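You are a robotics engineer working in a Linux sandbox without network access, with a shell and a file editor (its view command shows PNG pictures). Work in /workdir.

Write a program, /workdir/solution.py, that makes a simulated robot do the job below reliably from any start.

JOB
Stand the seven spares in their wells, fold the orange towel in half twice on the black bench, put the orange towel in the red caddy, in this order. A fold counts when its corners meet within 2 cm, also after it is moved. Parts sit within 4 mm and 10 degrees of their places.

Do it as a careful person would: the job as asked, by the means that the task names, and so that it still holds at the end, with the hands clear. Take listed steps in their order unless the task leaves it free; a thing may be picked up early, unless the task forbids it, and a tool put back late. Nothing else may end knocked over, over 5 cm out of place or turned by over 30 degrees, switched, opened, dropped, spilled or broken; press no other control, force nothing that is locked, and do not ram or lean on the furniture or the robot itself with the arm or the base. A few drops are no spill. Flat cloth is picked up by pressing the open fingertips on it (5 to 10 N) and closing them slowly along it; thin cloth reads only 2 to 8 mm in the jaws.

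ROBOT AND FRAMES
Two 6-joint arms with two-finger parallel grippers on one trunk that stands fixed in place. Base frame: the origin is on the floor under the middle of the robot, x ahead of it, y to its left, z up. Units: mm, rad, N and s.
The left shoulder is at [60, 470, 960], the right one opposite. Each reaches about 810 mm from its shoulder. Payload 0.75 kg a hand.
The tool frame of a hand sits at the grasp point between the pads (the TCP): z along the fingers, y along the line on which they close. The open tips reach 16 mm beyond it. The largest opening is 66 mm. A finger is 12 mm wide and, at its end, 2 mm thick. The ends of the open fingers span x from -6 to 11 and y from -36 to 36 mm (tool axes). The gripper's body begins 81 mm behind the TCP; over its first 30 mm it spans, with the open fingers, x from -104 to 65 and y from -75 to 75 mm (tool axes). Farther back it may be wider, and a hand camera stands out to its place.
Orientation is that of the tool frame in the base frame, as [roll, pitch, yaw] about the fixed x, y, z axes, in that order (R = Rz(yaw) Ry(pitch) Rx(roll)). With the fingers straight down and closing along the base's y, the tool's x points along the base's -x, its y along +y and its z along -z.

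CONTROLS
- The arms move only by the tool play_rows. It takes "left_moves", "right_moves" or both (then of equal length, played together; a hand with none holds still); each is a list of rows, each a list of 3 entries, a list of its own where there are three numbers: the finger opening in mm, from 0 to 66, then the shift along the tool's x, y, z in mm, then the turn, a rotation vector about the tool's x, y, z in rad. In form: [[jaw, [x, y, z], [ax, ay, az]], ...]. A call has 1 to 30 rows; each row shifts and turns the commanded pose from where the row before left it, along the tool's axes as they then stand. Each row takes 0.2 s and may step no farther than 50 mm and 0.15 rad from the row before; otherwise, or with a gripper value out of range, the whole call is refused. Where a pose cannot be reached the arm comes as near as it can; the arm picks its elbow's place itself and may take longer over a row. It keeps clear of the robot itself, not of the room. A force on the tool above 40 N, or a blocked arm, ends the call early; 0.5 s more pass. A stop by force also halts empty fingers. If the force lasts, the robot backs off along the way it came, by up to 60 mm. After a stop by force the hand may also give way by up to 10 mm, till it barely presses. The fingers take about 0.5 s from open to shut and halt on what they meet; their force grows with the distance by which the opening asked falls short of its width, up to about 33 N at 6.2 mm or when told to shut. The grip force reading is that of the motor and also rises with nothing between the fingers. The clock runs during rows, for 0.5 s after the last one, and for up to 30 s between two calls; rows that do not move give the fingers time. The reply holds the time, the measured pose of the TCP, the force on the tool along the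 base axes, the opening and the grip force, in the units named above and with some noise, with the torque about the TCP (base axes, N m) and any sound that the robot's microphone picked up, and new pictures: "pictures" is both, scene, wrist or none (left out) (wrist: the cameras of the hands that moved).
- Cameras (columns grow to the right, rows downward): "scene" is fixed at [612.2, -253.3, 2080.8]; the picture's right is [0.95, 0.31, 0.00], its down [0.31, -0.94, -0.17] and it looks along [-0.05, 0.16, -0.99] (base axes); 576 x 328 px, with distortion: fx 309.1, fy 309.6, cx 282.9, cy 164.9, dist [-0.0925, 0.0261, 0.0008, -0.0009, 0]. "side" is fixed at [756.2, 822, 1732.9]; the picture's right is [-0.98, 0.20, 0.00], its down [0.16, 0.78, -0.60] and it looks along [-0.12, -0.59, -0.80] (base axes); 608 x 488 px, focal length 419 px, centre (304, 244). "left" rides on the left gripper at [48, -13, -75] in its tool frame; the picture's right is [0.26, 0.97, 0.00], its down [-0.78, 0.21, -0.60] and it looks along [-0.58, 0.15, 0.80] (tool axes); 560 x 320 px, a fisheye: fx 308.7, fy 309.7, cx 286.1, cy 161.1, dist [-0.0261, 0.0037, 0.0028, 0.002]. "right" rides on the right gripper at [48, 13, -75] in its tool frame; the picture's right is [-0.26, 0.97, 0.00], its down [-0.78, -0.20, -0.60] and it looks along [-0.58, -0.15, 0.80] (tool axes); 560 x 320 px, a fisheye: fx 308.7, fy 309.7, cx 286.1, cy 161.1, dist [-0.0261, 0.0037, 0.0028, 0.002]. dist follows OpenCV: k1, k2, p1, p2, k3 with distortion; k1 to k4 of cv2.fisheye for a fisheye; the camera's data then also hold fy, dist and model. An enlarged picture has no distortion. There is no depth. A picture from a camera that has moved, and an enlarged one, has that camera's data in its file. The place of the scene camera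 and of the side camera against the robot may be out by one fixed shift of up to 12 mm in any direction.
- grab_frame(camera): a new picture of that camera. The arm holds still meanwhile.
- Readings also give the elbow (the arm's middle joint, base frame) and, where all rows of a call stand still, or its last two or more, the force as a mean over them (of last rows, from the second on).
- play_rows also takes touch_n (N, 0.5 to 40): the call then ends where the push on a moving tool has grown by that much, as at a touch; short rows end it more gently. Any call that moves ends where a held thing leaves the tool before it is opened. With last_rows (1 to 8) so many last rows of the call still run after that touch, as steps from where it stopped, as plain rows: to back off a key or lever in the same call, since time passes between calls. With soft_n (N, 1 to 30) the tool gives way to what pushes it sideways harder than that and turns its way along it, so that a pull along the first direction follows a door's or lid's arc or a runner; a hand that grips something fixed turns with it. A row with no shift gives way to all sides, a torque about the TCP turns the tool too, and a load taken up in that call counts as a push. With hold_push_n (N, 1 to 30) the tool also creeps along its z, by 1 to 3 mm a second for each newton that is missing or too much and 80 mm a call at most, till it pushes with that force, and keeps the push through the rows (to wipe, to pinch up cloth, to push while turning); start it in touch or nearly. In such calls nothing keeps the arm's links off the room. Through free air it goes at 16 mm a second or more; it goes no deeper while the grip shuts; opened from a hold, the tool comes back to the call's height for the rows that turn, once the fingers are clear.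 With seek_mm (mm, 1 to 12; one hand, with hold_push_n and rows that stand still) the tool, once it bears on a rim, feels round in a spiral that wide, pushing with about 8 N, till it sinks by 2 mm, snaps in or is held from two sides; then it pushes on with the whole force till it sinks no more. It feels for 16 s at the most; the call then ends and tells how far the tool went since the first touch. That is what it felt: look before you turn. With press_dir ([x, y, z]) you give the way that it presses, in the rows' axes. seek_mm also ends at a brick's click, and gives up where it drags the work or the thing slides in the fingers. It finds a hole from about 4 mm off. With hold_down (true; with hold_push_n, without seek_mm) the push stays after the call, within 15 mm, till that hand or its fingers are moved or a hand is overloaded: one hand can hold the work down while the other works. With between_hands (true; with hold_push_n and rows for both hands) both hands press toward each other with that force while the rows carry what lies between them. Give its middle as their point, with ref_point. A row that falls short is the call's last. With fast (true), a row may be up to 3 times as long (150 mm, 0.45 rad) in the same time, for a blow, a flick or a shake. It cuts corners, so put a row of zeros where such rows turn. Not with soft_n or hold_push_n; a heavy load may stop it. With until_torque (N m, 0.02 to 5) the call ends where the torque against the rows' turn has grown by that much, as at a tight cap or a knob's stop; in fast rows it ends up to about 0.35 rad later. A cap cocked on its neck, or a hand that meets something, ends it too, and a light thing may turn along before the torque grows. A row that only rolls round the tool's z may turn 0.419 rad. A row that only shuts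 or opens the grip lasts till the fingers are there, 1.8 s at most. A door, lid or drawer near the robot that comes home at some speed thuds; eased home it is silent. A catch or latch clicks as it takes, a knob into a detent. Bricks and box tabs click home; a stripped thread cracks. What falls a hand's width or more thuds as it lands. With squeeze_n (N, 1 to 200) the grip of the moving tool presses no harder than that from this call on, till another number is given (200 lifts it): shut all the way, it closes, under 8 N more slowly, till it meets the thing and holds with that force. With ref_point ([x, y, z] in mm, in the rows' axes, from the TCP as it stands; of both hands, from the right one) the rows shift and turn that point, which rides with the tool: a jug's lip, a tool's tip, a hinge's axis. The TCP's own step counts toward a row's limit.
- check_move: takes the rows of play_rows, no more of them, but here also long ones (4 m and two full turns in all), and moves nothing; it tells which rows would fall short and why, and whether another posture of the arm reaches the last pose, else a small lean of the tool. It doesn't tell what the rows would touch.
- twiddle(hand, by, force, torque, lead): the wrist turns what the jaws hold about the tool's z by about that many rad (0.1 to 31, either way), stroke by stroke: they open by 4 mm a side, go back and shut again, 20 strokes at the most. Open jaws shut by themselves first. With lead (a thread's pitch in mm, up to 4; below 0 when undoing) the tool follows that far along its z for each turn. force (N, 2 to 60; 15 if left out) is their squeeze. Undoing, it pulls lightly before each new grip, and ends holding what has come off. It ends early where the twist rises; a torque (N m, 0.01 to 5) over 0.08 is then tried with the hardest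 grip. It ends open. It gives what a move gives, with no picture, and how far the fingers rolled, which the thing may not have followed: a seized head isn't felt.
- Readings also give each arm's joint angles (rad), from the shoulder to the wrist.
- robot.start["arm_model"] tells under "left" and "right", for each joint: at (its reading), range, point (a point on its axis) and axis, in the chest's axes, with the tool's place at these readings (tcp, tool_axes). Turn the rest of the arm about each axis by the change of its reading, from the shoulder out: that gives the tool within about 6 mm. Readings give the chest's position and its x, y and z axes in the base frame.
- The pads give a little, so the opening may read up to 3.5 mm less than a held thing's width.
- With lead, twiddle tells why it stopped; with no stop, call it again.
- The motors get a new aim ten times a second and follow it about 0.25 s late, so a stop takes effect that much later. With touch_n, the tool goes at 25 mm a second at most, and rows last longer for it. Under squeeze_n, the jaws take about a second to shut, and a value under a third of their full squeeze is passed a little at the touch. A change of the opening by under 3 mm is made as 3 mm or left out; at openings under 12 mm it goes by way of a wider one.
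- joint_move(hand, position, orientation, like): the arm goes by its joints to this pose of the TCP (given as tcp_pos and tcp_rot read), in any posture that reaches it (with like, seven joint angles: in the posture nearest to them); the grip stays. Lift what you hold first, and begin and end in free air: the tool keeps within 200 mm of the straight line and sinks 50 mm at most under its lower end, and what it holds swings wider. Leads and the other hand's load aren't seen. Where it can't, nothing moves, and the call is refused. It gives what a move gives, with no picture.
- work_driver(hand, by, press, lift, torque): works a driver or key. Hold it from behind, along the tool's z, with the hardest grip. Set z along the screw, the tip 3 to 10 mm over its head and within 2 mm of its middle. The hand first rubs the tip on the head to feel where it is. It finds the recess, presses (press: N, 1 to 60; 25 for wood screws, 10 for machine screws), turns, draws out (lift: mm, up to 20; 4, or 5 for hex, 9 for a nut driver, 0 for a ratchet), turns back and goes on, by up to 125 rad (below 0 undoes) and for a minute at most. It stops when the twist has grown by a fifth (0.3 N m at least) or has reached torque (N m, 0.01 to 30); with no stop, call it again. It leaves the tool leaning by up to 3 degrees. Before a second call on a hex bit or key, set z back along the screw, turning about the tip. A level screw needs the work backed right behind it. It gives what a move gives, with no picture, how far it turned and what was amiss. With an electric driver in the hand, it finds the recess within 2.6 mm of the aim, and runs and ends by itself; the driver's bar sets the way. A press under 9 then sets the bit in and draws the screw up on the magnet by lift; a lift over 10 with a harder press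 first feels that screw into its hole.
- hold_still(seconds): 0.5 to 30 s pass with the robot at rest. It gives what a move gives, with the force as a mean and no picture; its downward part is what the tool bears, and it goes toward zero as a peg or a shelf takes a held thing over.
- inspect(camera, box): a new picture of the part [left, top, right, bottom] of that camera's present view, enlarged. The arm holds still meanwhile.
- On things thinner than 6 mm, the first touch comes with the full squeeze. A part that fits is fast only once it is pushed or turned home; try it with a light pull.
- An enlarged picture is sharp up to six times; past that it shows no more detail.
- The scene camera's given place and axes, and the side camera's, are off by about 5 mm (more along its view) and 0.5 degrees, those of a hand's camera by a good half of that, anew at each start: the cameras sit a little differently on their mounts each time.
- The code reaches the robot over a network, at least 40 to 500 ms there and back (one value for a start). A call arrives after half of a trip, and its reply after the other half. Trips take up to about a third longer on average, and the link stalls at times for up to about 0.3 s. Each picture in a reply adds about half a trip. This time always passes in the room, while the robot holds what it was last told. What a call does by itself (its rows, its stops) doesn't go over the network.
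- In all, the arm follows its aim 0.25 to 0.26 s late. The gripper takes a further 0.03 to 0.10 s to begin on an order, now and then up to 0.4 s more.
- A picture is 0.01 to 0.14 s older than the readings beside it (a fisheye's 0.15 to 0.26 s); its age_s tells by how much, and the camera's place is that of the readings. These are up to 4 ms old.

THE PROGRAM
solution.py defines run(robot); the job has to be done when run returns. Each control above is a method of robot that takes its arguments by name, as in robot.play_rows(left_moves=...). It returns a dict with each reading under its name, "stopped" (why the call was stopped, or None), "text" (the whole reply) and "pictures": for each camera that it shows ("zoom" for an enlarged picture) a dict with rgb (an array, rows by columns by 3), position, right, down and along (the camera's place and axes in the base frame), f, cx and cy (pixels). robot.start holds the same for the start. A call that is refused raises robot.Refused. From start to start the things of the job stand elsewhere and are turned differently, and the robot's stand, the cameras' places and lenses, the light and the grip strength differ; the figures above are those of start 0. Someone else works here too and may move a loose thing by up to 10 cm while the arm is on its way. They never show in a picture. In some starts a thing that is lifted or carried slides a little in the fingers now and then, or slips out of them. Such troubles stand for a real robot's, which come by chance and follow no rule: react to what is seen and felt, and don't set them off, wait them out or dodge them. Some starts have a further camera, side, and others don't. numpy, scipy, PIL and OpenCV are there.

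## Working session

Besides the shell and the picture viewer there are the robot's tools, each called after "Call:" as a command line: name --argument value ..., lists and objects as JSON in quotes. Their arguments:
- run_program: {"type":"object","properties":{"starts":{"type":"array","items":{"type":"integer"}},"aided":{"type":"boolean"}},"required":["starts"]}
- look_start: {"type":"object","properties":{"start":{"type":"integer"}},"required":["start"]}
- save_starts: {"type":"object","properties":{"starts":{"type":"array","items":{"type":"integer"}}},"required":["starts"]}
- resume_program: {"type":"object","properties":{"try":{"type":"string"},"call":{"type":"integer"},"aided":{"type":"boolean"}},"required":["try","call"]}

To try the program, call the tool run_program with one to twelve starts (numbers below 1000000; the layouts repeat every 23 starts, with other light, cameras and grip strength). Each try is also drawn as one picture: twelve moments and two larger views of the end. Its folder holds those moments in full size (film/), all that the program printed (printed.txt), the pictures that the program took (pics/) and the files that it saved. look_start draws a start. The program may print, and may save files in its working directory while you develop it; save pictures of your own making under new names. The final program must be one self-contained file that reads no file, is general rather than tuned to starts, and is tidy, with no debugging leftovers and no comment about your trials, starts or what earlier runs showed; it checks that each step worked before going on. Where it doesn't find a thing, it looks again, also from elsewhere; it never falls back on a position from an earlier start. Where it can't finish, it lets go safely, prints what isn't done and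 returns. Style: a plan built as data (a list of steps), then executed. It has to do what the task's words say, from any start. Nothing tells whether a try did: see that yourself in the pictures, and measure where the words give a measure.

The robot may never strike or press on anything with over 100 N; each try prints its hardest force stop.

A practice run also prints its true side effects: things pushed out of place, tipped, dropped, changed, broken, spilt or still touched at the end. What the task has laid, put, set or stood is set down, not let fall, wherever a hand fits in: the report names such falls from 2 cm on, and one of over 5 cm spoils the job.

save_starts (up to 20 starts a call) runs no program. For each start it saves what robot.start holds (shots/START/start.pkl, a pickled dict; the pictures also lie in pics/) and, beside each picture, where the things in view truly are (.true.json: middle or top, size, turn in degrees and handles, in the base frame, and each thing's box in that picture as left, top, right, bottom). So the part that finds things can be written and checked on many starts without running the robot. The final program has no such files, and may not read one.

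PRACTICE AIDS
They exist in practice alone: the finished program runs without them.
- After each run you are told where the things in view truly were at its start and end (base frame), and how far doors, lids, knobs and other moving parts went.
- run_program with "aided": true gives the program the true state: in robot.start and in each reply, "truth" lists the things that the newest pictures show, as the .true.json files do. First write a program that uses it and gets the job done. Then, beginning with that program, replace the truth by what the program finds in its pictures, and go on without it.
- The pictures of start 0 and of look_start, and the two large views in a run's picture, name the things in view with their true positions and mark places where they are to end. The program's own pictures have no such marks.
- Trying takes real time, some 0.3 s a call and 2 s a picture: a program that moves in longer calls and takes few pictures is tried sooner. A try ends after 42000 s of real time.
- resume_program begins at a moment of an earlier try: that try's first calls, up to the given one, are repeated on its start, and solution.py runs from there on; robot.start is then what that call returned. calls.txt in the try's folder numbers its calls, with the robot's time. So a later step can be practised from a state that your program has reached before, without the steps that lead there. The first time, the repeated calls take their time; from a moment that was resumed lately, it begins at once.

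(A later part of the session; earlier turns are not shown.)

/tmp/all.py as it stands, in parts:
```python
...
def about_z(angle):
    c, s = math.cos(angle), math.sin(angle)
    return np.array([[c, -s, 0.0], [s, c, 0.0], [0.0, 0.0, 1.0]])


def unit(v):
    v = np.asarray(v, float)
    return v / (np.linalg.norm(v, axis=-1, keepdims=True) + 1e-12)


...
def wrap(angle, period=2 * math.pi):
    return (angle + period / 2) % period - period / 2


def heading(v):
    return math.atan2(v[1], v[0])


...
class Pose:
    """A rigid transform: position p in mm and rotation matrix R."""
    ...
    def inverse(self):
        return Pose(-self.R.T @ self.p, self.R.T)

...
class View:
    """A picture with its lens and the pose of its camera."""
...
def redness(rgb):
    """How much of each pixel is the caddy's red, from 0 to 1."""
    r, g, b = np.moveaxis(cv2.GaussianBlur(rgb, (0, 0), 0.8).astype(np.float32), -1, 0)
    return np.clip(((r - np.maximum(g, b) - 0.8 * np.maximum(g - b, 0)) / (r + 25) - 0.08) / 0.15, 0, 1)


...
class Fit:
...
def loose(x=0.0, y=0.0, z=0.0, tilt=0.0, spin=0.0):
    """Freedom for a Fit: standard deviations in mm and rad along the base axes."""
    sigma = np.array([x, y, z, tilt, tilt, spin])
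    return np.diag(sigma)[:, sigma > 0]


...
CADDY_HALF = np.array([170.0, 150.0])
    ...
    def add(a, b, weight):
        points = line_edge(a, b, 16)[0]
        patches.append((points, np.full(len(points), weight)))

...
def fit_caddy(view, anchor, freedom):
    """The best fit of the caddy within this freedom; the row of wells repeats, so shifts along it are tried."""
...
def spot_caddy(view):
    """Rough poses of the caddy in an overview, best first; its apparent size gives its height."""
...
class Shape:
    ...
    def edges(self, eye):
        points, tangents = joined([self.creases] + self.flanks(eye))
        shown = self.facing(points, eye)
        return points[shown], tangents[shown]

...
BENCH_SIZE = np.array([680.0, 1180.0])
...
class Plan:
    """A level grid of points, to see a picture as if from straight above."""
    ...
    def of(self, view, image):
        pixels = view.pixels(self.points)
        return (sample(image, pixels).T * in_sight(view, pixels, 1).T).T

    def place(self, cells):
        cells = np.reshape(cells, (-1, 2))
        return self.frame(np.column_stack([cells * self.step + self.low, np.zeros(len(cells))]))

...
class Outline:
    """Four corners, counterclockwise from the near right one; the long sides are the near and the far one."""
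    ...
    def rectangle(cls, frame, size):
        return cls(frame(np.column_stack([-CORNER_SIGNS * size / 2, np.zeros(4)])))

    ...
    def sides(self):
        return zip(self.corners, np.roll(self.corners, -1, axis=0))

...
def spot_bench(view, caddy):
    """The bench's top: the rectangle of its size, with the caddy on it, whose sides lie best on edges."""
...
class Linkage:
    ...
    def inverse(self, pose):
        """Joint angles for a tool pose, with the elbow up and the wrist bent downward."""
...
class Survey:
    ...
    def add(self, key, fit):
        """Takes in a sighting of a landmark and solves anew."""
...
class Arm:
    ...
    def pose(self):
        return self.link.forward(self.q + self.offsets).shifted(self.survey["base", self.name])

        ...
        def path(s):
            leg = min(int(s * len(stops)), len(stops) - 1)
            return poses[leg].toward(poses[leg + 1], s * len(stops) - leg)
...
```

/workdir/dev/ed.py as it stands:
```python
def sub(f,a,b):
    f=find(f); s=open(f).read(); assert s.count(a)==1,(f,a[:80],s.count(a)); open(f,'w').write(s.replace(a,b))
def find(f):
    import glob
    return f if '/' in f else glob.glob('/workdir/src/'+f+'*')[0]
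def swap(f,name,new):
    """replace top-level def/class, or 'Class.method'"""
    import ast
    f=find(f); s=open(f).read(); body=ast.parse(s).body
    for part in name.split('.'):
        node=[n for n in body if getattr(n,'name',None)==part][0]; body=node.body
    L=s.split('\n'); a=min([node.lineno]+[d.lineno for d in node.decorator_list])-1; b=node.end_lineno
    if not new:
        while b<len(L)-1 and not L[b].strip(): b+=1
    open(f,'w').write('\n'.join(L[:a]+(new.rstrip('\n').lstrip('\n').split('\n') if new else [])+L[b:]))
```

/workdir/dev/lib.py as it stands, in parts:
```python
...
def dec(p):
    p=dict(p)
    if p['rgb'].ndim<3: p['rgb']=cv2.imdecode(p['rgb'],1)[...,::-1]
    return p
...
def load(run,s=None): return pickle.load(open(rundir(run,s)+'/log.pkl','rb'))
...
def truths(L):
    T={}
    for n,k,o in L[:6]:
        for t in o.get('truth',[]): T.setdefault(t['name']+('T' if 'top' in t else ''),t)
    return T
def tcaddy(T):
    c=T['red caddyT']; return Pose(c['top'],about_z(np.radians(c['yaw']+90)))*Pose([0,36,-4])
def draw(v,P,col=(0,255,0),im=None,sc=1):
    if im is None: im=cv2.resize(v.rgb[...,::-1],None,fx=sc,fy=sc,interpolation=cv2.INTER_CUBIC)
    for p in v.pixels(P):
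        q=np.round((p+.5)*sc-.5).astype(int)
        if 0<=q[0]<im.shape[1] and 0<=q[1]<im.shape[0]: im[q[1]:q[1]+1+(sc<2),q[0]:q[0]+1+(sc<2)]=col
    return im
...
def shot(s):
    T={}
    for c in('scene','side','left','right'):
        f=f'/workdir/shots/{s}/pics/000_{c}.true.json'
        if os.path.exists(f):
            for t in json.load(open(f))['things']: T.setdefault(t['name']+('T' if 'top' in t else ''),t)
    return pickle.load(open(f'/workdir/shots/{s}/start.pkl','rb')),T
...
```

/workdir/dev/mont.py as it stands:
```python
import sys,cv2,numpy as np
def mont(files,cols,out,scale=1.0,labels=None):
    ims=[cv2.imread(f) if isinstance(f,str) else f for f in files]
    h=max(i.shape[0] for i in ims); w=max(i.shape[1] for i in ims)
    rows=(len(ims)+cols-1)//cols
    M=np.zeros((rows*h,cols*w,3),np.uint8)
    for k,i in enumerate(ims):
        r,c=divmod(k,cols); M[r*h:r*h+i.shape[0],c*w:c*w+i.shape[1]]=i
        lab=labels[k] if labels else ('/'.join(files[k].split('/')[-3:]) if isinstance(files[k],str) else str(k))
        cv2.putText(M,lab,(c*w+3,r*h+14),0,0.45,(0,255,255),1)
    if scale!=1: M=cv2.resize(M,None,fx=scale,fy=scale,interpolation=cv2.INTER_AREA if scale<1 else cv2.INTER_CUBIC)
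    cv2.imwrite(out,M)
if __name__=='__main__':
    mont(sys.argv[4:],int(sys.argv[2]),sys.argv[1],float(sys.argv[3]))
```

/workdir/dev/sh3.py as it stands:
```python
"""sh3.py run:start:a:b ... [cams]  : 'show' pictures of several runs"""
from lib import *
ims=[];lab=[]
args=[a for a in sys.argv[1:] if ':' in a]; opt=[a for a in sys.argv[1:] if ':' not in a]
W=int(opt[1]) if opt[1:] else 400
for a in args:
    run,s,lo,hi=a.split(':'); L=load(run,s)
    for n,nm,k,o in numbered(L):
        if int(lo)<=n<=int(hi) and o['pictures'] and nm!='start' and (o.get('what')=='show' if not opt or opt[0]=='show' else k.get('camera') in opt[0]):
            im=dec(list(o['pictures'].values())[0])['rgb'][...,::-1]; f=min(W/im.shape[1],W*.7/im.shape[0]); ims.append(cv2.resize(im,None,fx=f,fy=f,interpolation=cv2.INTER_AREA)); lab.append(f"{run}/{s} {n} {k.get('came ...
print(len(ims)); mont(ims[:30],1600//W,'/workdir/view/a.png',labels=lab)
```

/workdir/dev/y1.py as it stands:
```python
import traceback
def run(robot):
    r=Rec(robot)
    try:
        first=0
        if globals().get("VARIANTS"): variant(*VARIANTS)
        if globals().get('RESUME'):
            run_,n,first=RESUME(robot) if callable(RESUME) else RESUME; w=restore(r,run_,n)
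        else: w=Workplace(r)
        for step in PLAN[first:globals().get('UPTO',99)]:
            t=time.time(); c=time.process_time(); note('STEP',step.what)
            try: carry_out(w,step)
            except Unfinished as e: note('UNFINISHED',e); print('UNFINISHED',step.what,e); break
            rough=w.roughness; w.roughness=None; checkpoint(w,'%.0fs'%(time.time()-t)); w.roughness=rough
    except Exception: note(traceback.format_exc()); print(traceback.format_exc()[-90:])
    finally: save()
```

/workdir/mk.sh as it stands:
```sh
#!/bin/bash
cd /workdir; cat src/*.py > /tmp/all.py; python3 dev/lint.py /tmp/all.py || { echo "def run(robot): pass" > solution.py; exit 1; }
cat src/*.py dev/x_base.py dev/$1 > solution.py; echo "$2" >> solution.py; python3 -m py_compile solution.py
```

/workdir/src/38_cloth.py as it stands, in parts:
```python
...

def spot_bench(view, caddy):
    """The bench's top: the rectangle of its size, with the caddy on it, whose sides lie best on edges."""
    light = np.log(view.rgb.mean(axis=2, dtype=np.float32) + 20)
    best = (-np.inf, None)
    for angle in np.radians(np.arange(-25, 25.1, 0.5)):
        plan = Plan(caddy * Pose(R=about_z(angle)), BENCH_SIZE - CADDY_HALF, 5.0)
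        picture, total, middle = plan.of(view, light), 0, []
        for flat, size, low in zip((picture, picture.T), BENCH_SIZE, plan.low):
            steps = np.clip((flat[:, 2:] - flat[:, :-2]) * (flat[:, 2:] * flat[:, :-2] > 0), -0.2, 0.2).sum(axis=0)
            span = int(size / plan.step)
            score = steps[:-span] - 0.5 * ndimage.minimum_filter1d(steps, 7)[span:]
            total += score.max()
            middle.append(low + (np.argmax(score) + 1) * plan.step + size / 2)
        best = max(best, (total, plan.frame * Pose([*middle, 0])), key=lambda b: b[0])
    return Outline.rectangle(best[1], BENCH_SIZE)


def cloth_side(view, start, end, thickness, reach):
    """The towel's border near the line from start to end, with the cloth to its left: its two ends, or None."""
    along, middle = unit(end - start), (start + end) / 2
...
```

```bash
cd /workdir && cat src/86_handling.py
```

```text
# ---------------------------------------------------------------- handling the spares

OVER_ALL = 135.0  # height of the grasp point at which the fingertips pass over any spare


def nearest_twin(shape, pose, like):
    """Of the poses in which the spare looks the same, the one turned most like another."""
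    if shape.round:
        local = pose.R.T @ like.R
        return pose * Pose(R=about_z(math.atan2(local[1, 0] - local[0, 1], local[0, 0] + local[1, 1])))
    return max(twins(shape, pose), key=lambda twin: np.trace(twin.R.T @ like.R))


def travel(work, arm, tool):
    """Takes the hand over everything in its way to a pose, so high that a held spare could slide without touching."""
    rig, boxes, start = work.rig, hand_boxes(arm.width), arm.goal
    rig.park(*[other for other in rig.arms if other is not arm])
    points, lowest, sweeps = obstacles(work, work.held and work.hop.name), work.bench + OVER_ALL, [(boxes, 0, 20)]
    if work.held:
        shape, lowest = SPARES[work.hop.name], min(start.p[2], tool.p[2])
        load, slide = work.held(shape.spots[0]), shape.top(start * work.held) - start.p[2] + 16
        sweeps.append((np.array([[load.min(axis=0), load.max(axis=0)]]), slide, 6))
    for height in lowest + np.arange(0, 200, 8):
        ends = [arm.raised(end, max(height - end.p[2], 0)) for end in (start, tool)]
        poses = [arm.from_polar(polar) for polar in np.linspace(arm.polar(ends[0]), arm.polar(ends[1]), 30)]
        if all(clearance(work, arm, pose.shifted(-UP * drop), body, points) > room
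               for body, drop, room in sweeps for pose in poses):
            break
    speed, sinks = 110.0 if work.held else 200.0, ends[1].p[2] > tool.p[2] + 3
    if ends[0].p[2] > start.p[2] + 3:
        rig.line(arm, ends[0], speed, rest=0)
    rig.swing(arm, ends[1] if sinks else tool, speed, rest=0 if sinks else 2)
    if sinks:
        rig.line(arm, tool, 0.7 * speed, rest=2)


def rise(work, arm):
    """Lifts a hand clear of everything on the bench."""
    if arm.pose.p[2] < work.bench + OVER_ALL - 10:
        work.rig.line(arm, arm.raised(arm.pose, work.bench + OVER_ALL - arm.pose.p[2]), 100.0)


def viewpoint(work, arm, tool, target):
    """A pose above all spares, turned about like the tool, from which the hand's camera sees the target well."""
    boxes, points = hand_boxes(OPEN), obstacles(work)
    facing = heading(np.cross(tool.R[:, 1], UP))
    pitch = np.clip(math.asin(tool.R[:, 2] @ level(facing)), -0.4, 0.4)
    for facing, pitch in ((facing, pitch), (facing, pitch - 0.25), (heading(arm.outward(target)), 0.0),
                          (heading(arm.outward(target)), 0.55)):
        R = hand_axes(facing, level(facing) * pitch)
        camera, sight = R @ (arm.mount.p * [1, 0, 1]), R @ [-0.4, 0, 1]
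        pose = Pose(target - camera + sight * (work.bench + OVER_ALL + camera[2] - target[2]) / sight[2], R)
        if arm.ease(pose) > 0 and clearance(work, arm, pose, boxes, points) > 10:
            break
    return pose


def sight_spare(work, arm, name, reach):
    """Looks with the hand's camera for a spare round the place where it is expected; returns its fit or None."""
    pose = work.spares[name]
    best = recognise(work, work.rig.look(arm), name, places_near(work, SPARES[name].middle(work.spares[name]), reach))
    tag(what="sight", name=name, fit=best and (best.pose.p, best.pose.R))
    note("sight", name, best and (best.likeness, best.share, work.spares[name].minus(pose) * [1, 1, 1, 57, 57, 57]))
    return best


def check_hold(work, view):
    """Finds how the spare sits in the fingers, in which it may have slid, and marks what it hides of the picture."""
    tool, shape, whole = work.hop.arm.pose, SPARES[work.hop.name], copy.copy(view)
    whole.hidden = None

    def slid(slide, tilt):
        anchor = (tool * Pose(R=turn([0, tilt, 0])) * work.held).shifted(-UP * slide)
        freedom = carried(anchor.p - tool.p) @ in_axes(tool.R) @ np.diag([2.0, 1.5, 1.5, 0.015, 0.035, 0.03])
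        return fit_spare(whole, shape, anchor, freedom)

    fits = [slid(slide, tilt) for slide in (0, 6, 12, 19, 26, 33, -6, -12) for tilt in (0, -0.12, 0.12)]
    if not likeliest(fits, 0.38):
        fits += [slid(slide, tilt) for slide in (0, 7) for tilt in np.arange(-1.5, 1.6, 0.15)]
    best = likeliest(fits, max(1.2 * fits[0].likeness + 0.02, LIKELY)) or fits[0]
    note("hold", fits.index(best), best.likeness, best.share, (tool.inverse() * best.pose).minus(work.held) * [1, 1, 1, 57, 57, 57])
    tag(what="held", name=work.hop.name, fit=(best.pose.p, best.pose.R))
    if best.likeness > LIKELY:
        work.held = tool.inverse() * best.pose
    hide_behind(view, shape, best.pose)


def sight_grasp(work):
    """Looks at the spare that is to be taken and returns the hand's pose for that."""
    _, arm, name, grasp, start, _ = work.hop
    if not sight_spare(work, arm, name, 24):
        give_up_place(work, name, f"the {name} isn't where it was seen")
    tool = work.spares[name] * grasp
    if length(tool.minus(start * grasp) * [1, 1, 1, 50, 50, 50]) > 20 or arm.ease(tool) < -0.06:
        raise Mishap(f"the {name} lies otherwise than it seemed")
    return tool


def just_over(work, tool):
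    """The pose over a grasp at which the fingertips clear the spare."""
    name = work.hop.name
    return work.hop.arm.raised(tool, SPARES[name].top(work.spares[name]) + 28 - tool.p[2])


def pick_up(work, hop):
    """Looks at the spare from close by, takes it and lifts it a little."""
    rig, arm, name, shape = work.rig, hop.arm, hop.name, SPARES[hop.name]
    work.hop, work.spares[name], arm.jaw = hop, hop.start, jaw_for(shape, hop.grasp)
    travel(work, arm, viewpoint(work, arm, hop.start * hop.grasp, shape.middle(hop.start)))
    tool = sight_grasp(work)
    travel(work, arm, just_over(work, tool))
    if tool.R[2, 0] > -0.25:
        tool = sight_grasp(work)
    rig.follow({arm: arm.swing_to(just_over(work, tool), tool)}, 60.0)
    rig.settle({arm: tool}, 2.0, 2)
    note("at", arm.pose.minus(tool) * [1, 1, 1, 57, 57, 57])
    work.verified.add(name)
    rig.grip([arm], 0.0, squeeze_n=25 if shape.round else 14)
    note("shut", arm.width, rig.reply[arm.name + "_grasp_force"], arm.pose.minus(tool) * [1, 1, 1, 57, 57, 57])
    if not 2 < arm.width < width_in(shape, hop.grasp) + 4:
        give_up_place(work, name, f"the fingers missed the {name}")
    grasp = work.spares[name].inverse() * arm.pose
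    square = Pose(R=about_z(0 if shape.round else -wrap(heading(grasp.R[:, 1]), math.pi / 2)))
    work.held, arm.least_width = (square * grasp).inverse(), min(0.5 * arm.width, 12)
    work.held.p[1] -= work.held(UP * grasp.p[2])[1]
    rig.line(arm, arm.raised(tool, 32), 80.0, rest=2)
    check_hold(work, rig.look(arm))


def let_go(work):
    """Opens the fingers round a spare that rests, and lifts them clear of it."""
    rig, arm, name, shape = work.rig, work.hop.arm, work.hop.name, SPARES[work.hop.name]
    work.spares[name], work.held, tool = arm.pose * work.held, None, arm.pose
    rig.grip([arm], jaw_for(shape, work.hop.grasp), 2)
    rig.line(arm, just_over(work, tool), 70.0, rest=0)
    travel(work, arm, viewpoint(work, arm, tool, shape.middle(work.spares[name])))


def misplacement(work, place):
    """How far the held spare is from this pose."""
    return (work.hop.arm.pose * work.held).minus(place)


def carry_over(work, place, height):
    """Takes the held spare to this height over a place and looks whether it can be put there as it is held."""
    arm, name = work.hop.arm, work.hop.name
    travel(work, arm, arm.raised(place * work.held.inverse(), height))
    view = work.rig.look(arm)
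    check_hold(work, view)
    tool = place * work.held.inverse()
    if arm.ease(tool) < -0.06 or clearance(work, arm, tool, hand_boxes(arm.width), obstacles(work, name)) < -4:
        raise Mishap(f"the {name} slid in the fingers")
    return view


def steer(work, place, height, speed):
    """Moves the held spare to a height over a place."""
    arm = work.hop.arm
    foot = (arm.goal * work.held).nudged(-misplacement(work, place)).shifted(UP * height)
    work.rig.line(arm, foot * work.held.inverse(), speed, rest=2)
    note("steer", height, misplacement(work, place) * [1, 1, 1, 57, 57, 57], arm.force)


def inch(work, aside, drop):
    """Lowers the held spare and swings its foot aside from the wrist, whose joints stick least."""
    arm, goal = work.hop.arm, work.hop.arm.goal
    wrist = Pose(goal(-UP * arm.link.hand))
    lever = goal(work.held.p) - wrist.p
    swing = np.cross(UP, aside) / lever[2]
    pose = wrist * Pose(R=turn(swing)) * wrist.inverse() * goal
    work.rig.line(arm, pose.shifted(-UP * (drop + np.cross(swing, lever)[2])), 30.0, rest=0, touching=True)


def feel_in(work, place):
    """Lowers the held spare in small steps, keeping it over a well; tells whether its foot passed the rim."""
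    arm, free = work.hop.arm, work.hop.arm.force[2]
    for step in range(14):
        error = misplacement(work, place)[:3]
        note("inch", error, arm.force)
        if error[2] < WELL_DEPTH - 5:
            return True
        if arm.force[2] > free + 5:
            return False
        aligned = length(error[:2]) < 0.7 + 0.1 * step or abs(error[2] - WELL_DEPTH - 1) > 3.5
        inch(work, -0.8 * at_height(error, 0) * (error[2] > WELL_DEPTH - 2), 2.5 * aligned)
    return False


def set_down(work, place):
    """Carries the held spare to a free place and lets it go once it bears."""
    rig, arm, name = work.rig, work.hop.arm, work.hop.name
    carry_over(work, place, 30)
    steer(work, place, 6, 50.0)
    rig.press(arm, 2.5, 7)
    note("down", misplacement(work, place) * [1, 1, 1, 57, 57, 57], arm.force)
    let_go(work)
    fit = sight_spare(work, arm, name, 70)
    if not fit or abs(fit.pose.R[2, 2] - place.R[2, 2]) > 0.5:
        work.bad_spots.append(place.p)


def sight_well(work, view, near):
    """The held spare's pose in its well, as this picture shows the rack."""
    fit = Fit(view, caddy_edges, work.caddy, work.survey.freedom(view, work.caddy.p, work.caddy_key, loose(1, 1, 0.5)))
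    tag(caddy=(fit.pose.p, fit.pose.R))
    note("well", fit.score, fit.share, fit.strain, fit.pose(well_mouth(work.hop.name)) - work.caddy(well_mouth(work.hop.name)))
    if fit.score < 0.1 + 0.04 * min(fit.strain, 2.5):
        raise Mishap("the caddy isn't where it was seen")
    return nearest_twin(SPARES[work.hop.name], seat_of(fit.pose, work.hop.name), near)


def insert(work):
    """Carries the held spare to its well, feels it in and lets it go once it stands on the well's floor."""
    rig, arm, name = work.rig, work.hop.arm, work.hop.name
    place = sight_well(work, carry_over(work, work.hop.goal, WELL_DEPTH + 26), work.hop.goal)
    for attempt in range(12):
        steer(work, place, WELL_DEPTH + 8, 40.0)
        view = rig.look(arm)
        check_hold(work, view)
        place = sight_well(work, view, place)
        if feel_in(work, place.shifted(0.7 * math.sqrt(max(attempt - 1, 0)) * level(2.4 * attempt))):
            inch(work, np.zeros(3), misplacement(work, place)[2] - 8)
            rig.press(arm, 3, 7)
            if misplacement(work, place)[2] > 3:
                check_hold(work, rig.look(arm))
            note("in", attempt, misplacement(work, place) * [1, 1, 1, 57, 57, 57], arm.force)
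            if misplacement(work, place)[2] < 5 + attempt / 4:
                let_go(work)
                confirm_seat(work, rig.look(arm), name)
                return
        rig.line(arm, arm.pose.shifted(UP * (WELL_DEPTH + 18 - misplacement(work, place)[2])), 50.0)
    raise Mishap(f"the {name} didn't go into its well")


def confirm_seat(work, view, name):
    """Notes whether a picture shows the spare upright and all the way down in its well."""
    seat = seat_of(work.caddy, name)
    for other in work.seated - {name}:
        if length(work.spares[other].p - view.pose.p) < length(seat.p - view.pose.p):
            hide_behind(view, SPARES[other], work.spares[other])
    fit, *proud = [fit_spare(view, SPARES[name].in_well(), seat.shifted(UP * height), loose(1.5, 1.5, 1.5, 0.025, 0.04), 0.25)
                   for height in (0, 14, WELL_DEPTH)]
    good = likeliest([fit, *proud], 1.1 * LIKELY) is fit and fit.strain < 4.5
    tag(what="seat", name=name, fit=(fit.pose.p, fit.pose.R))
    note("seat", name, good, fit.likeness, fit.share, fit.strain, fit.pose.minus(seat) * [1, 1, 1, 57, 57, 57])
    if good:
        work.seated.add(name)
        work.spares[name] = seat
    else:
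        work.seated.discard(name)
    return good


def inspect_seat(work, name):
    """Looks from close by whether a spare stands in its well."""
    arm, target = rack_arm(work), SPARES[name].middle(seat_of(work.caddy, name))
    arm.jaw, across_row = OPEN, heading(arm.outward(target) + 2 * work.caddy.R[:, 1]) + work.dither(0.1)
    travel(work, arm, viewpoint(work, arm, Pose(R=hand_axes(across_row)), target))
    return confirm_seat(work, work.rig.look(arm), name)


def lay_aside(work):
    """Puts the held spare down on a free spot, the way up that it was taken."""
    _, arm, name, _, start, _ = work.hop
    spot, boxes, points = free_spot(work, name, [arm], 450), hand_boxes(OPEN), obstacles(work, name)
    place = Pose(spot.p + start.p - on_surfaces(work, start.p), start.R)
    turned = [place.nudged(np.append(np.zeros(5), angle)) for angle in np.radians(range(0, 360, 15))]
    set_down(work, min(turned, key=lambda pose: awkwardness(work, arm, pose * work.held.inverse(), boxes, points)))


def seat_spare(work, name):
    """Brings a spare to its well, by as many carries as that takes; a neighbour that is in the way goes first."""
    for _ in range(8):
        if name in work.seated:
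            return
        take_stock(work)
        seat = seat_of(work.caddy, name)
        if name in work.verified and length(work.spares.get(name, seat).p - seat.p) < 30 and inspect_seat(work, name):
            return
        if name not in work.spares:
            search_from_hands(work, name)
        apart = {other: length(pose.p - work.spares[name].p) for other, pose in work.spares.items()}
        queue = [other for other in sorted(apart, key=apart.get) if apart[other] < 150 and other not in work.seated]
        hop = next(filter(None, (next_hop(work, other) for other in queue)), None)
        if not hop:
            give_up_place(work, name, f"no hand can get at the {name}")
        note("HOP", hop.name, hop.arm.name, hop.cost, hop.start, hop.goal, hop.grasp)
        pick_up(work, hop)
        if length(hop.goal.p - seat_of(work.caddy, hop.name).p) < 1:
            insert(work)
        else:
            set_down(work, hop.goal)
    raise Mishap(f"the {name} isn't in its well yet")


def check_seats(work):
    """Looks at each well, and seats a spare again that doesn't stand in it."""
    check_caddy(work)
    amiss = [name for name in SPARES if not inspect_seat(work, name)]
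    for name in amiss:
        seat_spare(work, name)
    if amiss and work.attempt < 4:
        raise Mishap(f"the {' and the '.join(amiss)} had to be seated again")


def check_spares_stayed(work):
    """Looks whether the spares still stand in their wells, and draws the arms back."""
    amiss = [name for name in SPARES if not inspect_seat(work, name)]
    work.rig.park(*work.arms)
    if amiss:
        raise Mishap(f"the {' and the '.join(amiss)} can't be seen in the well")
```

```bash
cd /workdir && ./mk.sh y1.py "TRIES=8; SHOW=2; RESUME=('068_start165',508,11)"
```

```text
(no output)
```

Call:
resume_program --try "068_start165" --call 508 --aided true

```text
start 165: the program ran to its end; ended at 794 s after 39 calls; force stops 0; side effects: none; picture: runs/075_start165/film.png
truly, at the start (base frame, mm): grease pot middle [520.0, 324.0, 772.0], turned 46.0 degrees; small descaler bottle middle [389.0, 492.0, 790.0], turned 40.0 degrees; yellow thermostat carton middle [491.0, 441.0, 783.0], turned 123.0 degrees; drain valve middle [394.0, 573.0, 777.0], turned 87.0 degrees; anode rod middle [375.0, 393.0, 797.0], turned -94.0 degrees; sealant stick middle [802.0, 421.0, 784.0], turned -34.0 degrees; blue lamp carton middle [672.0, 435.0, 776.0], turned 19.0 degrees; orange towel middle [549.0, 50.0, 753.0], its own corners [[439.0, -160.0, 751.0], [691.0, -138.0, 754.0], [654.0, 259.0, 751.0], [411.0, 237.0, 751.0]], 97% lying open; black bench top [688.0, 28.0, 748.0], turned -89.0 degrees; red caddy top [559.0, -370.0, 752.0], turned -89.0 degrees; red caddy middle [559.0, -334.0, 763.0], turned -89.0 degrees
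truly, at the end (base frame, mm): grease pot middle [695.0, -220.0, 776.0], turned -13.0 degrees; small descaler bottle middle [643.0, -222.0, 794.0], turned -64.0 degrees; yellow thermostat carton middle [595.0, -223.0, 787.0], turned -89.0 degrees; drain valve middle [549.0, -223.0, 780.0], turned -15.0 degrees; anode rod middle [504.0, -223.0, 801.0], turned -167.0 degrees; sealant stick middle [461.0, -225.0, 788.0], turned -63.0 degrees; blue lamp carton middle [417.0, -225.0, 780.0], turned -89.0 degrees; orange towel middle [395.0, 59.0, 755.0], its own corners [[342.0, -140.0, 757.0], [344.0, -140.0, 751.0], [343.0, 257.0, 751.0], [340.0, 257.0, 757.0]], 50% lying open; black bench top [688.0, 28.0, 748.0], turned -89.0 degrees; red caddy top [560.0, -370.0, 752.0], turned -89.0 degrees
While trying to fold the towel in half along its length: the towel's long edges don't meet
UNFINISHED fold the towel in half along its length the towel doesn't lie open
```

```bash
cd /workdir && cut -c1-200 runs/075_start165/notes.txt; cd dev; python3 sh3.py 075:165:0:1000 show 520
```

```text
[508] STEP fold the towel in half along its length
[511] towel [ 439.9 -165.3  694.8 -141.7  653.5  259.4  415.9  237.5] 403.29 [256.  238.6] 8.00
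[511] TRUE ((439 -160 1) (691 -138 4) (654 259 1) (411 237 1)) 0.97 gaps (253 244 399 398 471 468)
[511] spread 50.00 2
[516] pressed ([-0.5 -0.1  2. ] [-1.  -0.2  1.3])
[517] slid ([-2.5 18.3  1.8] [  1.3 -16.3   0.5])
[521] towel [ 415.4 -162.   672.7 -142.5  642.9  253.3  381.8  233.9] 397.13 [258.  261.8] 268.00
[521] TRUE ((404 -157 1) (659 -143 4) (637 254 1) (379 235 1)) 1.00 gaps (255 259 398 393 472 470)
[523] end left [376.6 234.2 636.9 253.4] [-5.2  0.4 -6.   0.1]
[523] wrinkle shift -0.97
[526] end right [ 402.9 -161.6  664.8 -140.9] [-12.5   0.4  -7.9   1.6]
[526] wrinkle shift -0.09
[532] pressed ([-0.4  1.1  2.2] [-0.3 -0.2  1.5])
[534] pinched (([-1.9  5.4  2. ] 4.10) ([-0.7 -3.5  1.4] 4.40))
[543] towel [ 341.  -146.7  461.7 -141.2  462.1  256.5  313.1  254.6] 399.74 [120.8 149. ] 1360.00
[543] TRUE ((342 -140 7) (344 -140 1) (343 257 1) (340 257 7)) 0.50 gaps (2 3 397 397 397 397)
[543] MISHAP fold the towel in half along its length the towel's long edges don't meet
[547] towel [ 340.7 -146.8  461.1 -141.1  462.1  256.5  313.8  254.5] 399.68 [120.6 148.3] 1240.00
[547] TRUE ((342 -140 7) (344 -140 1) (343 257 1) (340 257 7)) 0.50 gaps (2 3 397 397 397 397)
[547] UNFINISHED the towel doesn't lie open
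4
```

View /workdir/view/a.png

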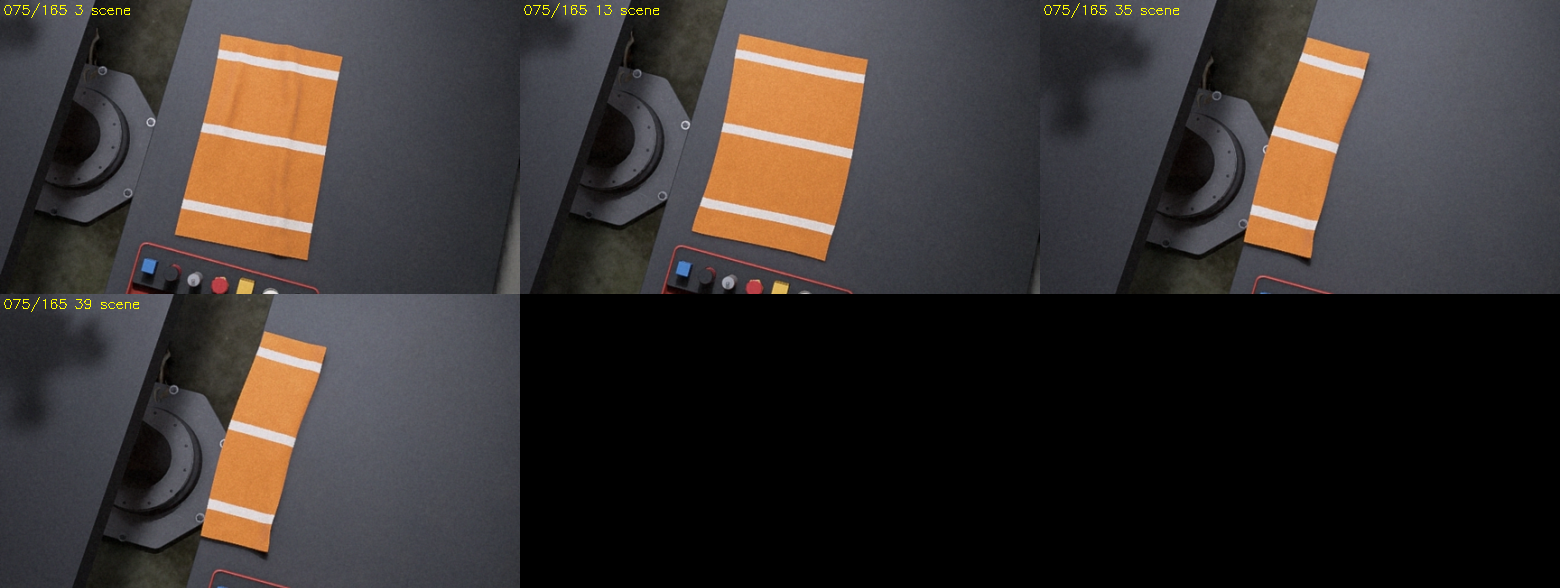

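```bash
cd /workdir/dev && cat > t78.py <<'E'
from lib import *
F='/workdir/dev/benchset.pkl'
def build():
    S=[]; seen=set()
    for d in sorted(glob.glob('/workdir/runs/0[4-9]*')+glob.glob('/workdir/runs/1*')):
        s=int(d.split('start')[-1])
        if s in seen or not os.path.exists(d+'/ck6.pkl'): continue
        L=pickle.load(open(d+'/log.pkl','rb')); T=truths(L)
        if 'black benchT' not in T: continue
        seen.add(s); o=[o for n,k,o in L if n=='grab_frame'][1]
        S.append(('r%d'%s,o['pictures']['scene'],T))
    for d in glob.glob('/workdir/shots/*'):
        s=int(os.path.basename(d)); st,T=shot(s); S.append(('s%d'%s,st['pictures']['scene'],T))
    pickle.dump(S,open(F,'wb'))
if not os.path.exists(F): build()
S=pickle.load(open(F,'rb'))
if __name__=='__main__':
    rel=[];bad=[];ims=[]
    for n,p,T in S:
        c=tcaddy(T); b=T['black benchT']; rel.append([*c.inverse()(np.array(b['top']))[:2],b['yaw']-T['red caddyT']['yaw']])
        v=View(dec(p)); o=spot_bench(v,c); e=c.R.T@(o.middle-b['top']); a=math.degrees(wrap(heading(o.across)-math.radians(b['yaw']+90),math.pi))
        if np.abs(e[:2]).max()>25 or abs(a)>2: bad.append('%s(%d,%d,%.0f)'%(n,*e[:2],a)); ims.append(draw(v,np.concatenate([np.linspace(a,b,200) for a,b in o.sides()])))
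    print(len(S),np.min(rel,0),np.max(rel,0)); print(len(bad),*bad)
    if ims: mont([cv2.resize(i,(400,228)) for i in ims[:12]],4,'/workdir/view/a.png',labels=bad)
E
time python3 t78.py
```

```text
Traceback (most recent call last):
  File "/workdir/dev/t78.py", line 15, in <module>
    if not os.path.exists(F): build()
                              ~~~~~^^
  File "/workdir/dev/t78.py", line 8, in build
    L=pickle.load(open(d+'/log.pkl','rb')); T=truths(L)
                  ~~~~^^^^^^^^^^^^^^^^^^^
FileNotFoundError: [Errno 2] No such file or directory: '/workdir/runs/046_start121/log.pkl'

real	0m0.620s
user	0m0.715s
sys	0m0.090s
```

View /workdir/view/a.png

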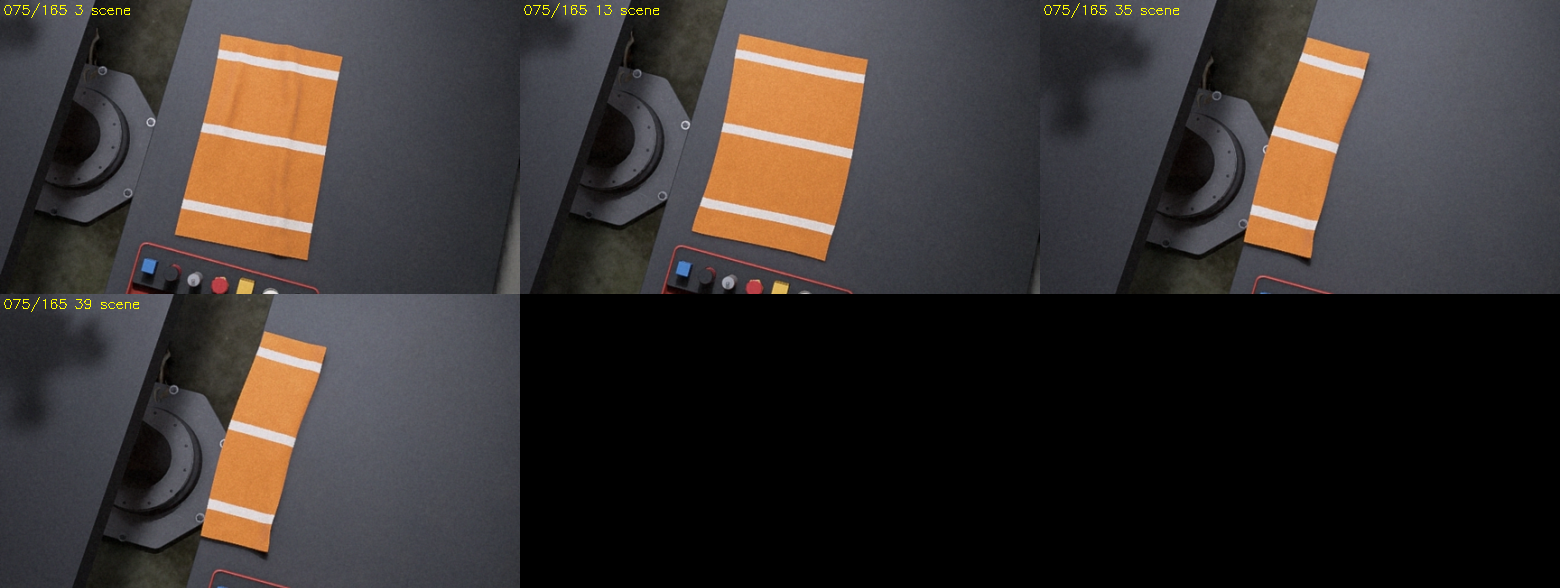

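```bash
cd /workdir/dev && sed -i "s|not os.path.exists(d+'/ck6.pkl'): continue|not os.path.exists(d+'/ck6.pkl') or not os.path.exists(d+'/log.pkl'): continue|" t78.py && time python3 t78.py; df -h /workdir | tail -1
```

```text
203 [132.23 358.35   0.  ] [138.18 361.11   0.  ]
47 r115(-26,-10,-1) r47(-46,-8,-3) r147(-22,-9,-3) r155(-72,-10,-0) r165(-120,5,0) s3(-4,59,0) s1039(-71,-10,-0) s1085(-72,-5,-1) s1076(2,65,0) s1019(-37,-10,0) s1022(-19,63,-3) s1064(-25,-6,-1) s27(-66,-11,-2) s1020(1,76,1) s1016(-81,4,-0) s1028(-29,-9,0) s2(-10,73,-1) s1059(-4,72,-1) s1071(-2,74,-1) s14(-31,0,-1) s1065(-61,-22,2) s1082(-40,-19,-3) s1047(-8,39,-1) s29(-73,80,4) s109(-87,-5,-0) s30(-62,76,2) s1034(-29,-11,-1) s1062(-64,-15,-1) s1097(-26,-6,-1) s1090(-78,8,-2) s67(-37,-17,-1) s103(-109,15,-1) s0(-83,-8,1) s115(-26,-10,-1) s31(-8,66,1) s22(-32,12,1) s1044(-2,-25,-1) s1011(-49,-6,-1) s1023(-119,0,-1) s1084(-74,71,2) s1007(-1,77,1) s1043(-19,-27,-1) s1045(-31,6,1) s16(-6,-26,-1) s4(0,76,0) s1042(-66,5,1) s34(-52,0,0)
/dev/vda        252G   15G   67G  18% /
real	2m24.642s
user	2m10.557s
sys	0m10.908s
```

View /workdir/view/a.png

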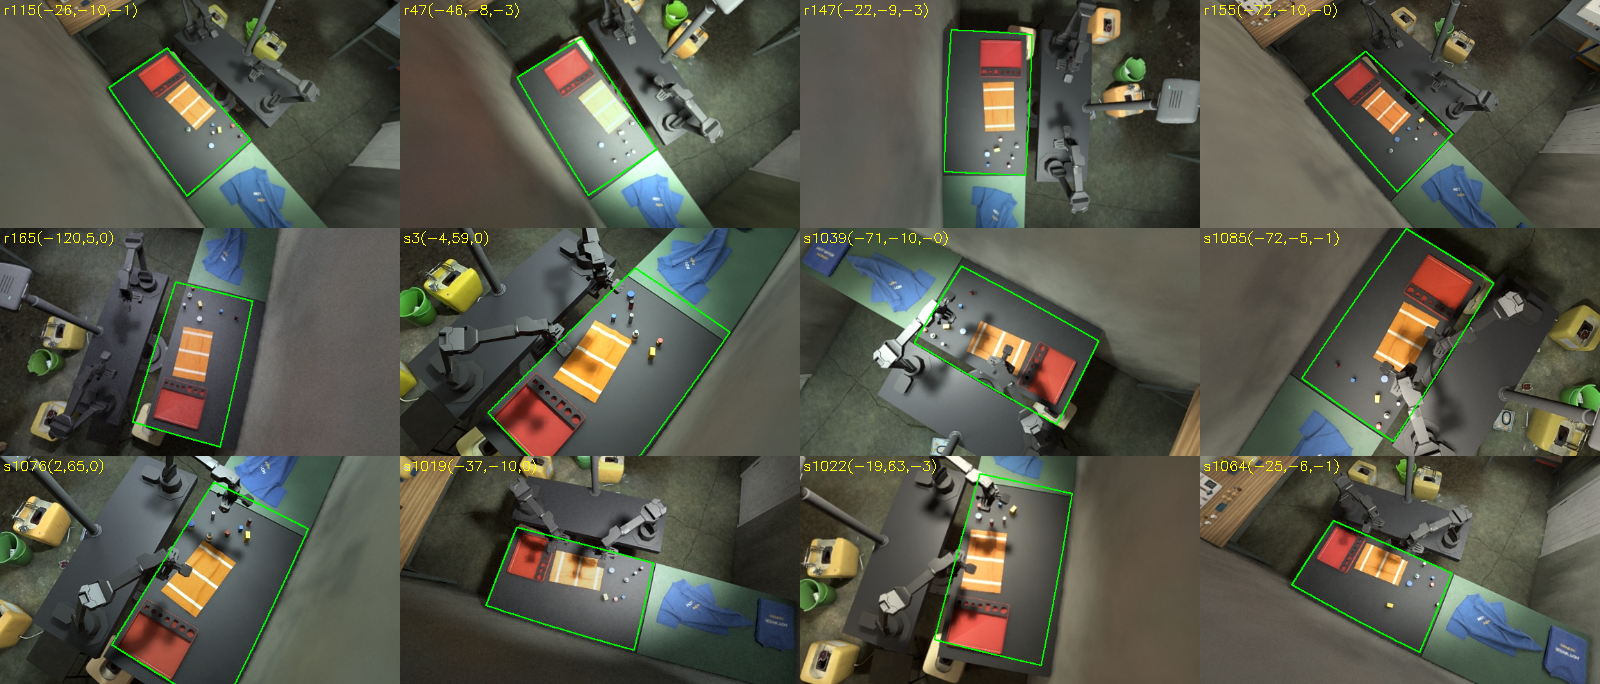

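```bash
cd /workdir/dev && grep -n "def balanced" -A8 ../src/*.py | cut -d- -f3- ; grep -n "def redness" -B1 -A8 ../src/*.py | cut -d- -f3-; cat > t79.py <<'E'
from t78 import *
def prof(v,c):
    plan = Plan(c, BENCH_SIZE - CADDY_HALF+30, 5.0)
    return plan,plan.of(v,v.rgb.astype(np.float32))
ims=[];lab=[]
for n,p,T in S:
    if n in 'r165 r155 r47 s103 s1023 s0 s29 s1039'.split():
        plan,im=prof(View(dec(p)),tcaddy(T)); im=im[150:]
        ims.append(cv2.resize((255*(np.clip(im,0,255)/255)**.7).astype(np.uint8)[...,::-1],None,fx=1.8,fy=1.2)); lab.append(n)
mont(ims,4,'/workdir/view/a.png',labels=lab)
E
python3 t79.py
```

```text
../src/37_spotting.py:15:def balanced(view):
    """The picture scaled, channel by channel, so that the bench's grey is 1."""
    rgb = cv2.GaussianBlur(view.rgb, (0, 0), 0.8).astype(np.float32)
    some = rgb[::5, ::5].reshape(-1, 3)
    some = np.vstack([some[(some.min(axis=1) > 35) & (some.max(axis=1) < 235)], [100, 100, 100]])
    casts, cast = np.log(some / some.mean(axis=1, keepdims=True)), np.zeros(3)
    for within in (0.25, 0.12):
        distance = np.linalg.norm(casts - cast, axis=1)
        greys = distance <= max(within, distance.min())

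../src/20_edges.py:20:def redness(rgb):
    """How much of each pixel is the caddy's red, from 0 to 1."""
    r, g, b = np.moveaxis(cv2.GaussianBlur(rgb, (0, 0), 0.8).astype(np.float32), -1, 0)
    return np.clip(((r - np.maximum(g, b) - 0.8 * np.maximum(g - b, 0)) / (r + 25) - 0.08) / 0.15, 0, 1)


def in_sight(view, pixels, margin=3):
    """Which pixels lie in the picture and aren't hidden by the fingers."""
    ok = view.holds(pixels, margin)
```

View /workdir/view/a.png

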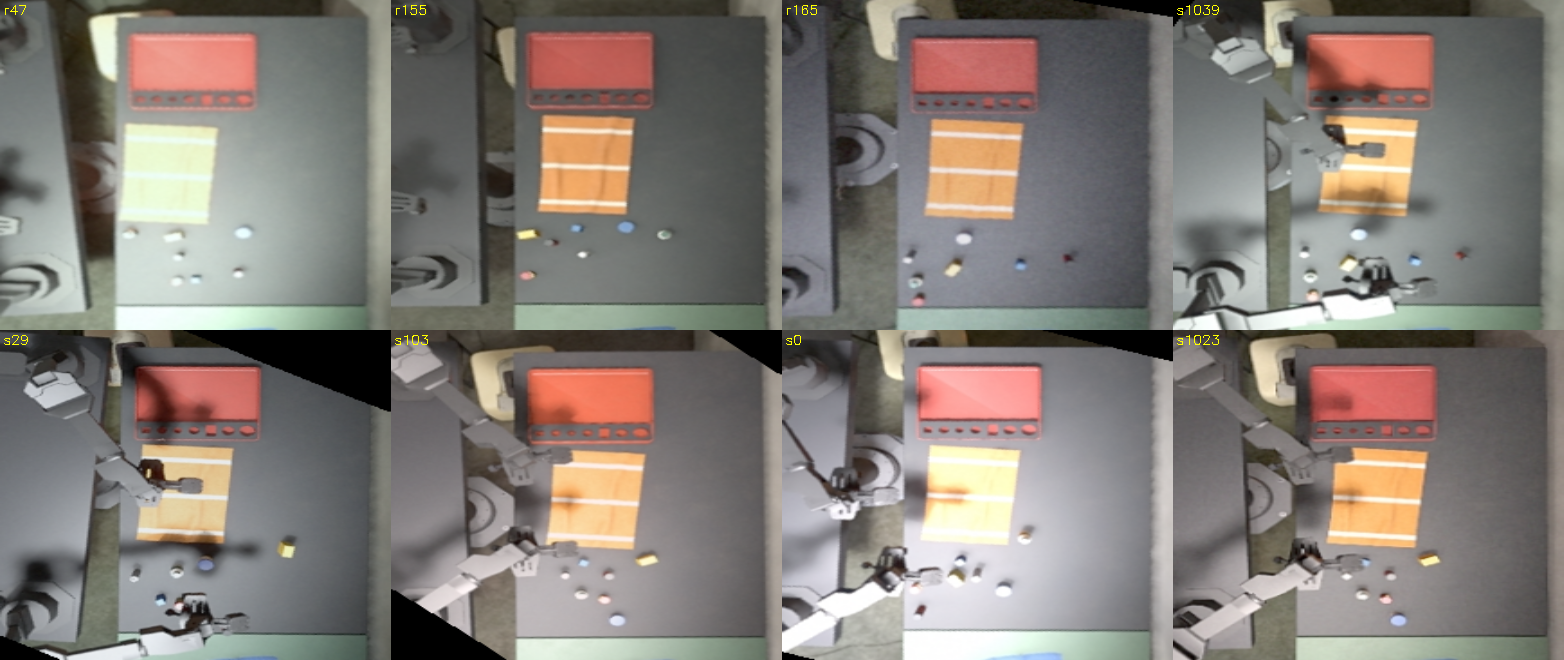

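```bash
cd /workdir/dev && cat > e71.py <<'E'
from ed import *
swap('38','spot_bench','''
def spot_bench(view, caddy):
    """The bench's top: the rectangle of its size, with the caddy on it, whose sides lie best on edges."""
    light = np.log(view.rgb.astype(np.float32) + 20)
    plain = cv2.erode((redness(view.rgb) < 0.5).astype(np.float32), np.ones((3, 3)), borderValue=0)
    best = (-np.inf, None)
    for angle in np.radians(np.arange(-20, 20.1, 0.5)):
        plan = Plan(caddy * Pose(R=about_z(angle)), BENCH_SIZE - CADDY_HALF, 5.0)
        picture, usable = plan.of(view, light), cv2.erode(plan.of(view, plain), np.ones((3, 3))) > 0.9
        steps = np.minimum(np.abs(np.gradient(picture, axis=(0, 1))).max(axis=3), 0.07) * usable
        width, depth = (BENCH_SIZE / plan.step).astype(int)
        ends, sides = np.cumsum(steps[0] - steps[1], axis=1), np.cumsum(steps[1] - steps[0], axis=0)
        ends, sides = ends[:, width:] - ends[:, :-width], sides[depth:] - sides[:-depth]
        score = ends[depth:] + ends[:-depth] + sides[:, width:] + sides[:, :-width]
        corner = np.unravel_index(np.argmax(score), score.shape)[::-1]
        middle = plan.place(corner + BENCH_SIZE / 2 / plan.step)[0]
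        best = max(best, (score.max(), Pose(middle, plan.frame.R)), key=lambda b: b[0])
    return Outline.rectangle(best[1], BENCH_SIZE)
''')
E
python3 e71.py; time python3 t78.py
```

```text
203 [132.23 358.35   0.  ] [138.18 361.11   0.  ]
36 r128(8,40,0) r173(25,29,-1) s1096(25,20,-0) s1009(34,0,0) s1083(35,15,-0) s1078(24,30,0) s106(31,20,0) s1050(27,-23,0) s8(27,-6,-1) s1022(25,-12,-1) s1048(27,-11,1) s1002(37,-1,-0) s1088(26,11,1) s1058(30,0,-1) s25(20,25,-0) s1033(33,15,0) s19(-6,26,0) s119(34,5,0) s1047(30,19,-1) s1052(37,39,-1) s1025(27,-1,-0) s1003(31,-4,0) s1018(31,0,0) s22(15,26,0) s1044(0,-34,0) s1011(30,1,1) s18(33,6,0) s1091(31,1,1) s1060(25,5,-0) s37(26,-4,0) s107(30,0,-0) s4(25,6,0) s101(29,5,0) s1081(29,12,1) s1094(33,-19,0) s1014(26,31,0)
real	5m51.891s
user	5m27.904s
sys	0m21.797s
```

```bash
cd /workdir/dev && cat > t80.py <<'E'
from t78 import *
E=[]
for n,p,T in S[int(sys.argv[1])::4]:
    c=tcaddy(T); v=View(dec(p)); r=spot_caddy(v)[0]; ray=np.append(unit(r.p-v.pose.p),np.zeros(3))
    f=fit_caddy(v,r,np.column_stack([loose(6,6,0,.01,.03),40*ray])).pose
    f=Pose(v.pose.p+(f.p-v.pose.p)*(c.p[2]-v.pose.p[2])/(f.p[2]-v.pose.p[2]),about_z(heading(f.R[:,0])))
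    o=spot_bench(v,f); e=f.inverse()(o.middle)[:2]-[136,359]; E.append([*e,math.degrees(heading(f.R.T@o.across))])
    if np.abs(e).max()>15: print(n,np.round(E[-1]),end=' ')
print('\n',np.mean(E,0),np.std(E,0),np.min(E,0),np.max(E,0))
E
python3 t80.py 0 & python3 t80.py 1; wait
```

```text
r121 [-6. 21. -0.] r153 [18. 14.  1.] r165 [19.  1. -0.] s1009 [18.  4.  1.] s1085 [18.  4.  1.] s1019 [16. 32.  1.] s1057 [-6. 21. -0.] s1016 [21. -3.  0.] s1089 [21. -3.  0.] s1093 [19. -4.  0.] s6 [18. 14.  1.] s1004 [16. -3.  0.] s1072 [16.  2.  0.] s115 [22. -5. -1.] s22 [-11.  31.   0.] 
 [3.33 0.92 0.2 ] [10.02  9.55  0.66] [-12.3  -13.75  -2.  ] [22.09 32.34  1.  ]
r128 [-6. 26. -0.] r122 [-6. 26. -0.] r140 [-6. 26.  0.] r149 [-6. 26. -0.] s1095 [19. -4.  0.] s1078 [16. 27.  1.] s39 [21. 27.  0.] s35 [ -3. -15.  -1.] s1006 [ 22. -10.  -1.] s1002 [24. 26. -0.] s1088 [26.  2.  1.] s105 [17. 25. -1.] s1003 [19. -4. -0.] s1018 [31.  2.  1.] s1023 [34. 26.  0.] s15 [24. -4. -0.] s32 [21.  2.  0.] s1081 [16.  2.  0.] 
 [4.08 2.77 0.16] [11.68 11.67  0.52] [-10.47 -15.15  -1.  ] [34.   27.38  1.5 ]
```

```bash
cd /workdir/dev && python3 - <<'E'
from ed import *
sub('38','score = ends[depth:] + ends[:-depth] + sides[:, width:] + sides[:, :-width]','score = sum(np.sqrt(np.maximum(side, 0)) for side in (ends[depth:], ends[:-depth], sides[:, width:], 4 * sides[:, :-width]))')
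E
python3 t80.py 0 & python3 t80.py 1; wait;python3 t80.py 2 & python3 t80.py 3; wait
```

```text
s1019 [-107.    3.    3.] s1093 [28. -1.  1.] s1072 [16.  2.  0.] s22 [-11.  31.   0.] 
 [-5.7  -0.25  0.17] [15.72  7.14  0.79] [-106.75  -13.75   -2.  ] [27.78 31.    2.5 ]
r122 [-6. 26. -0.] r140 [-6. 26.  0.] s1095 [21. -3.  0.] s35 [ -3. -15.  -1.] s1002 [-6. 26. -0.] s1055 [-17.   2.   2.] s1023 [-156.    7.   -2.] 
 [-7.04  0.55  0.27] [21.83  8.12  0.76] [-156.44  -15.15   -1.5 ] [20.9 26.   2.5]
r173 [-6. 31.  0.] s90 [-75.  -0.   3.] s1058 [ -25. -722.   -2.] s1052 [-118.   16.   -0.] s101 [-9. 17.  1.] 
 [ -9.37 -13.05   0.17] [ 18.84 101.56   0.99] [-117.73 -722.02   -3.  ] [ 7.41 31.    3.  ]
s20 [-23.   2.  -2.] 
 [-4.93 -1.4   0.  ] [4.51 5.57 0.86] [-23.32 -14.    -3.5 ] [ 8.36 12.12  2.5 ]
```

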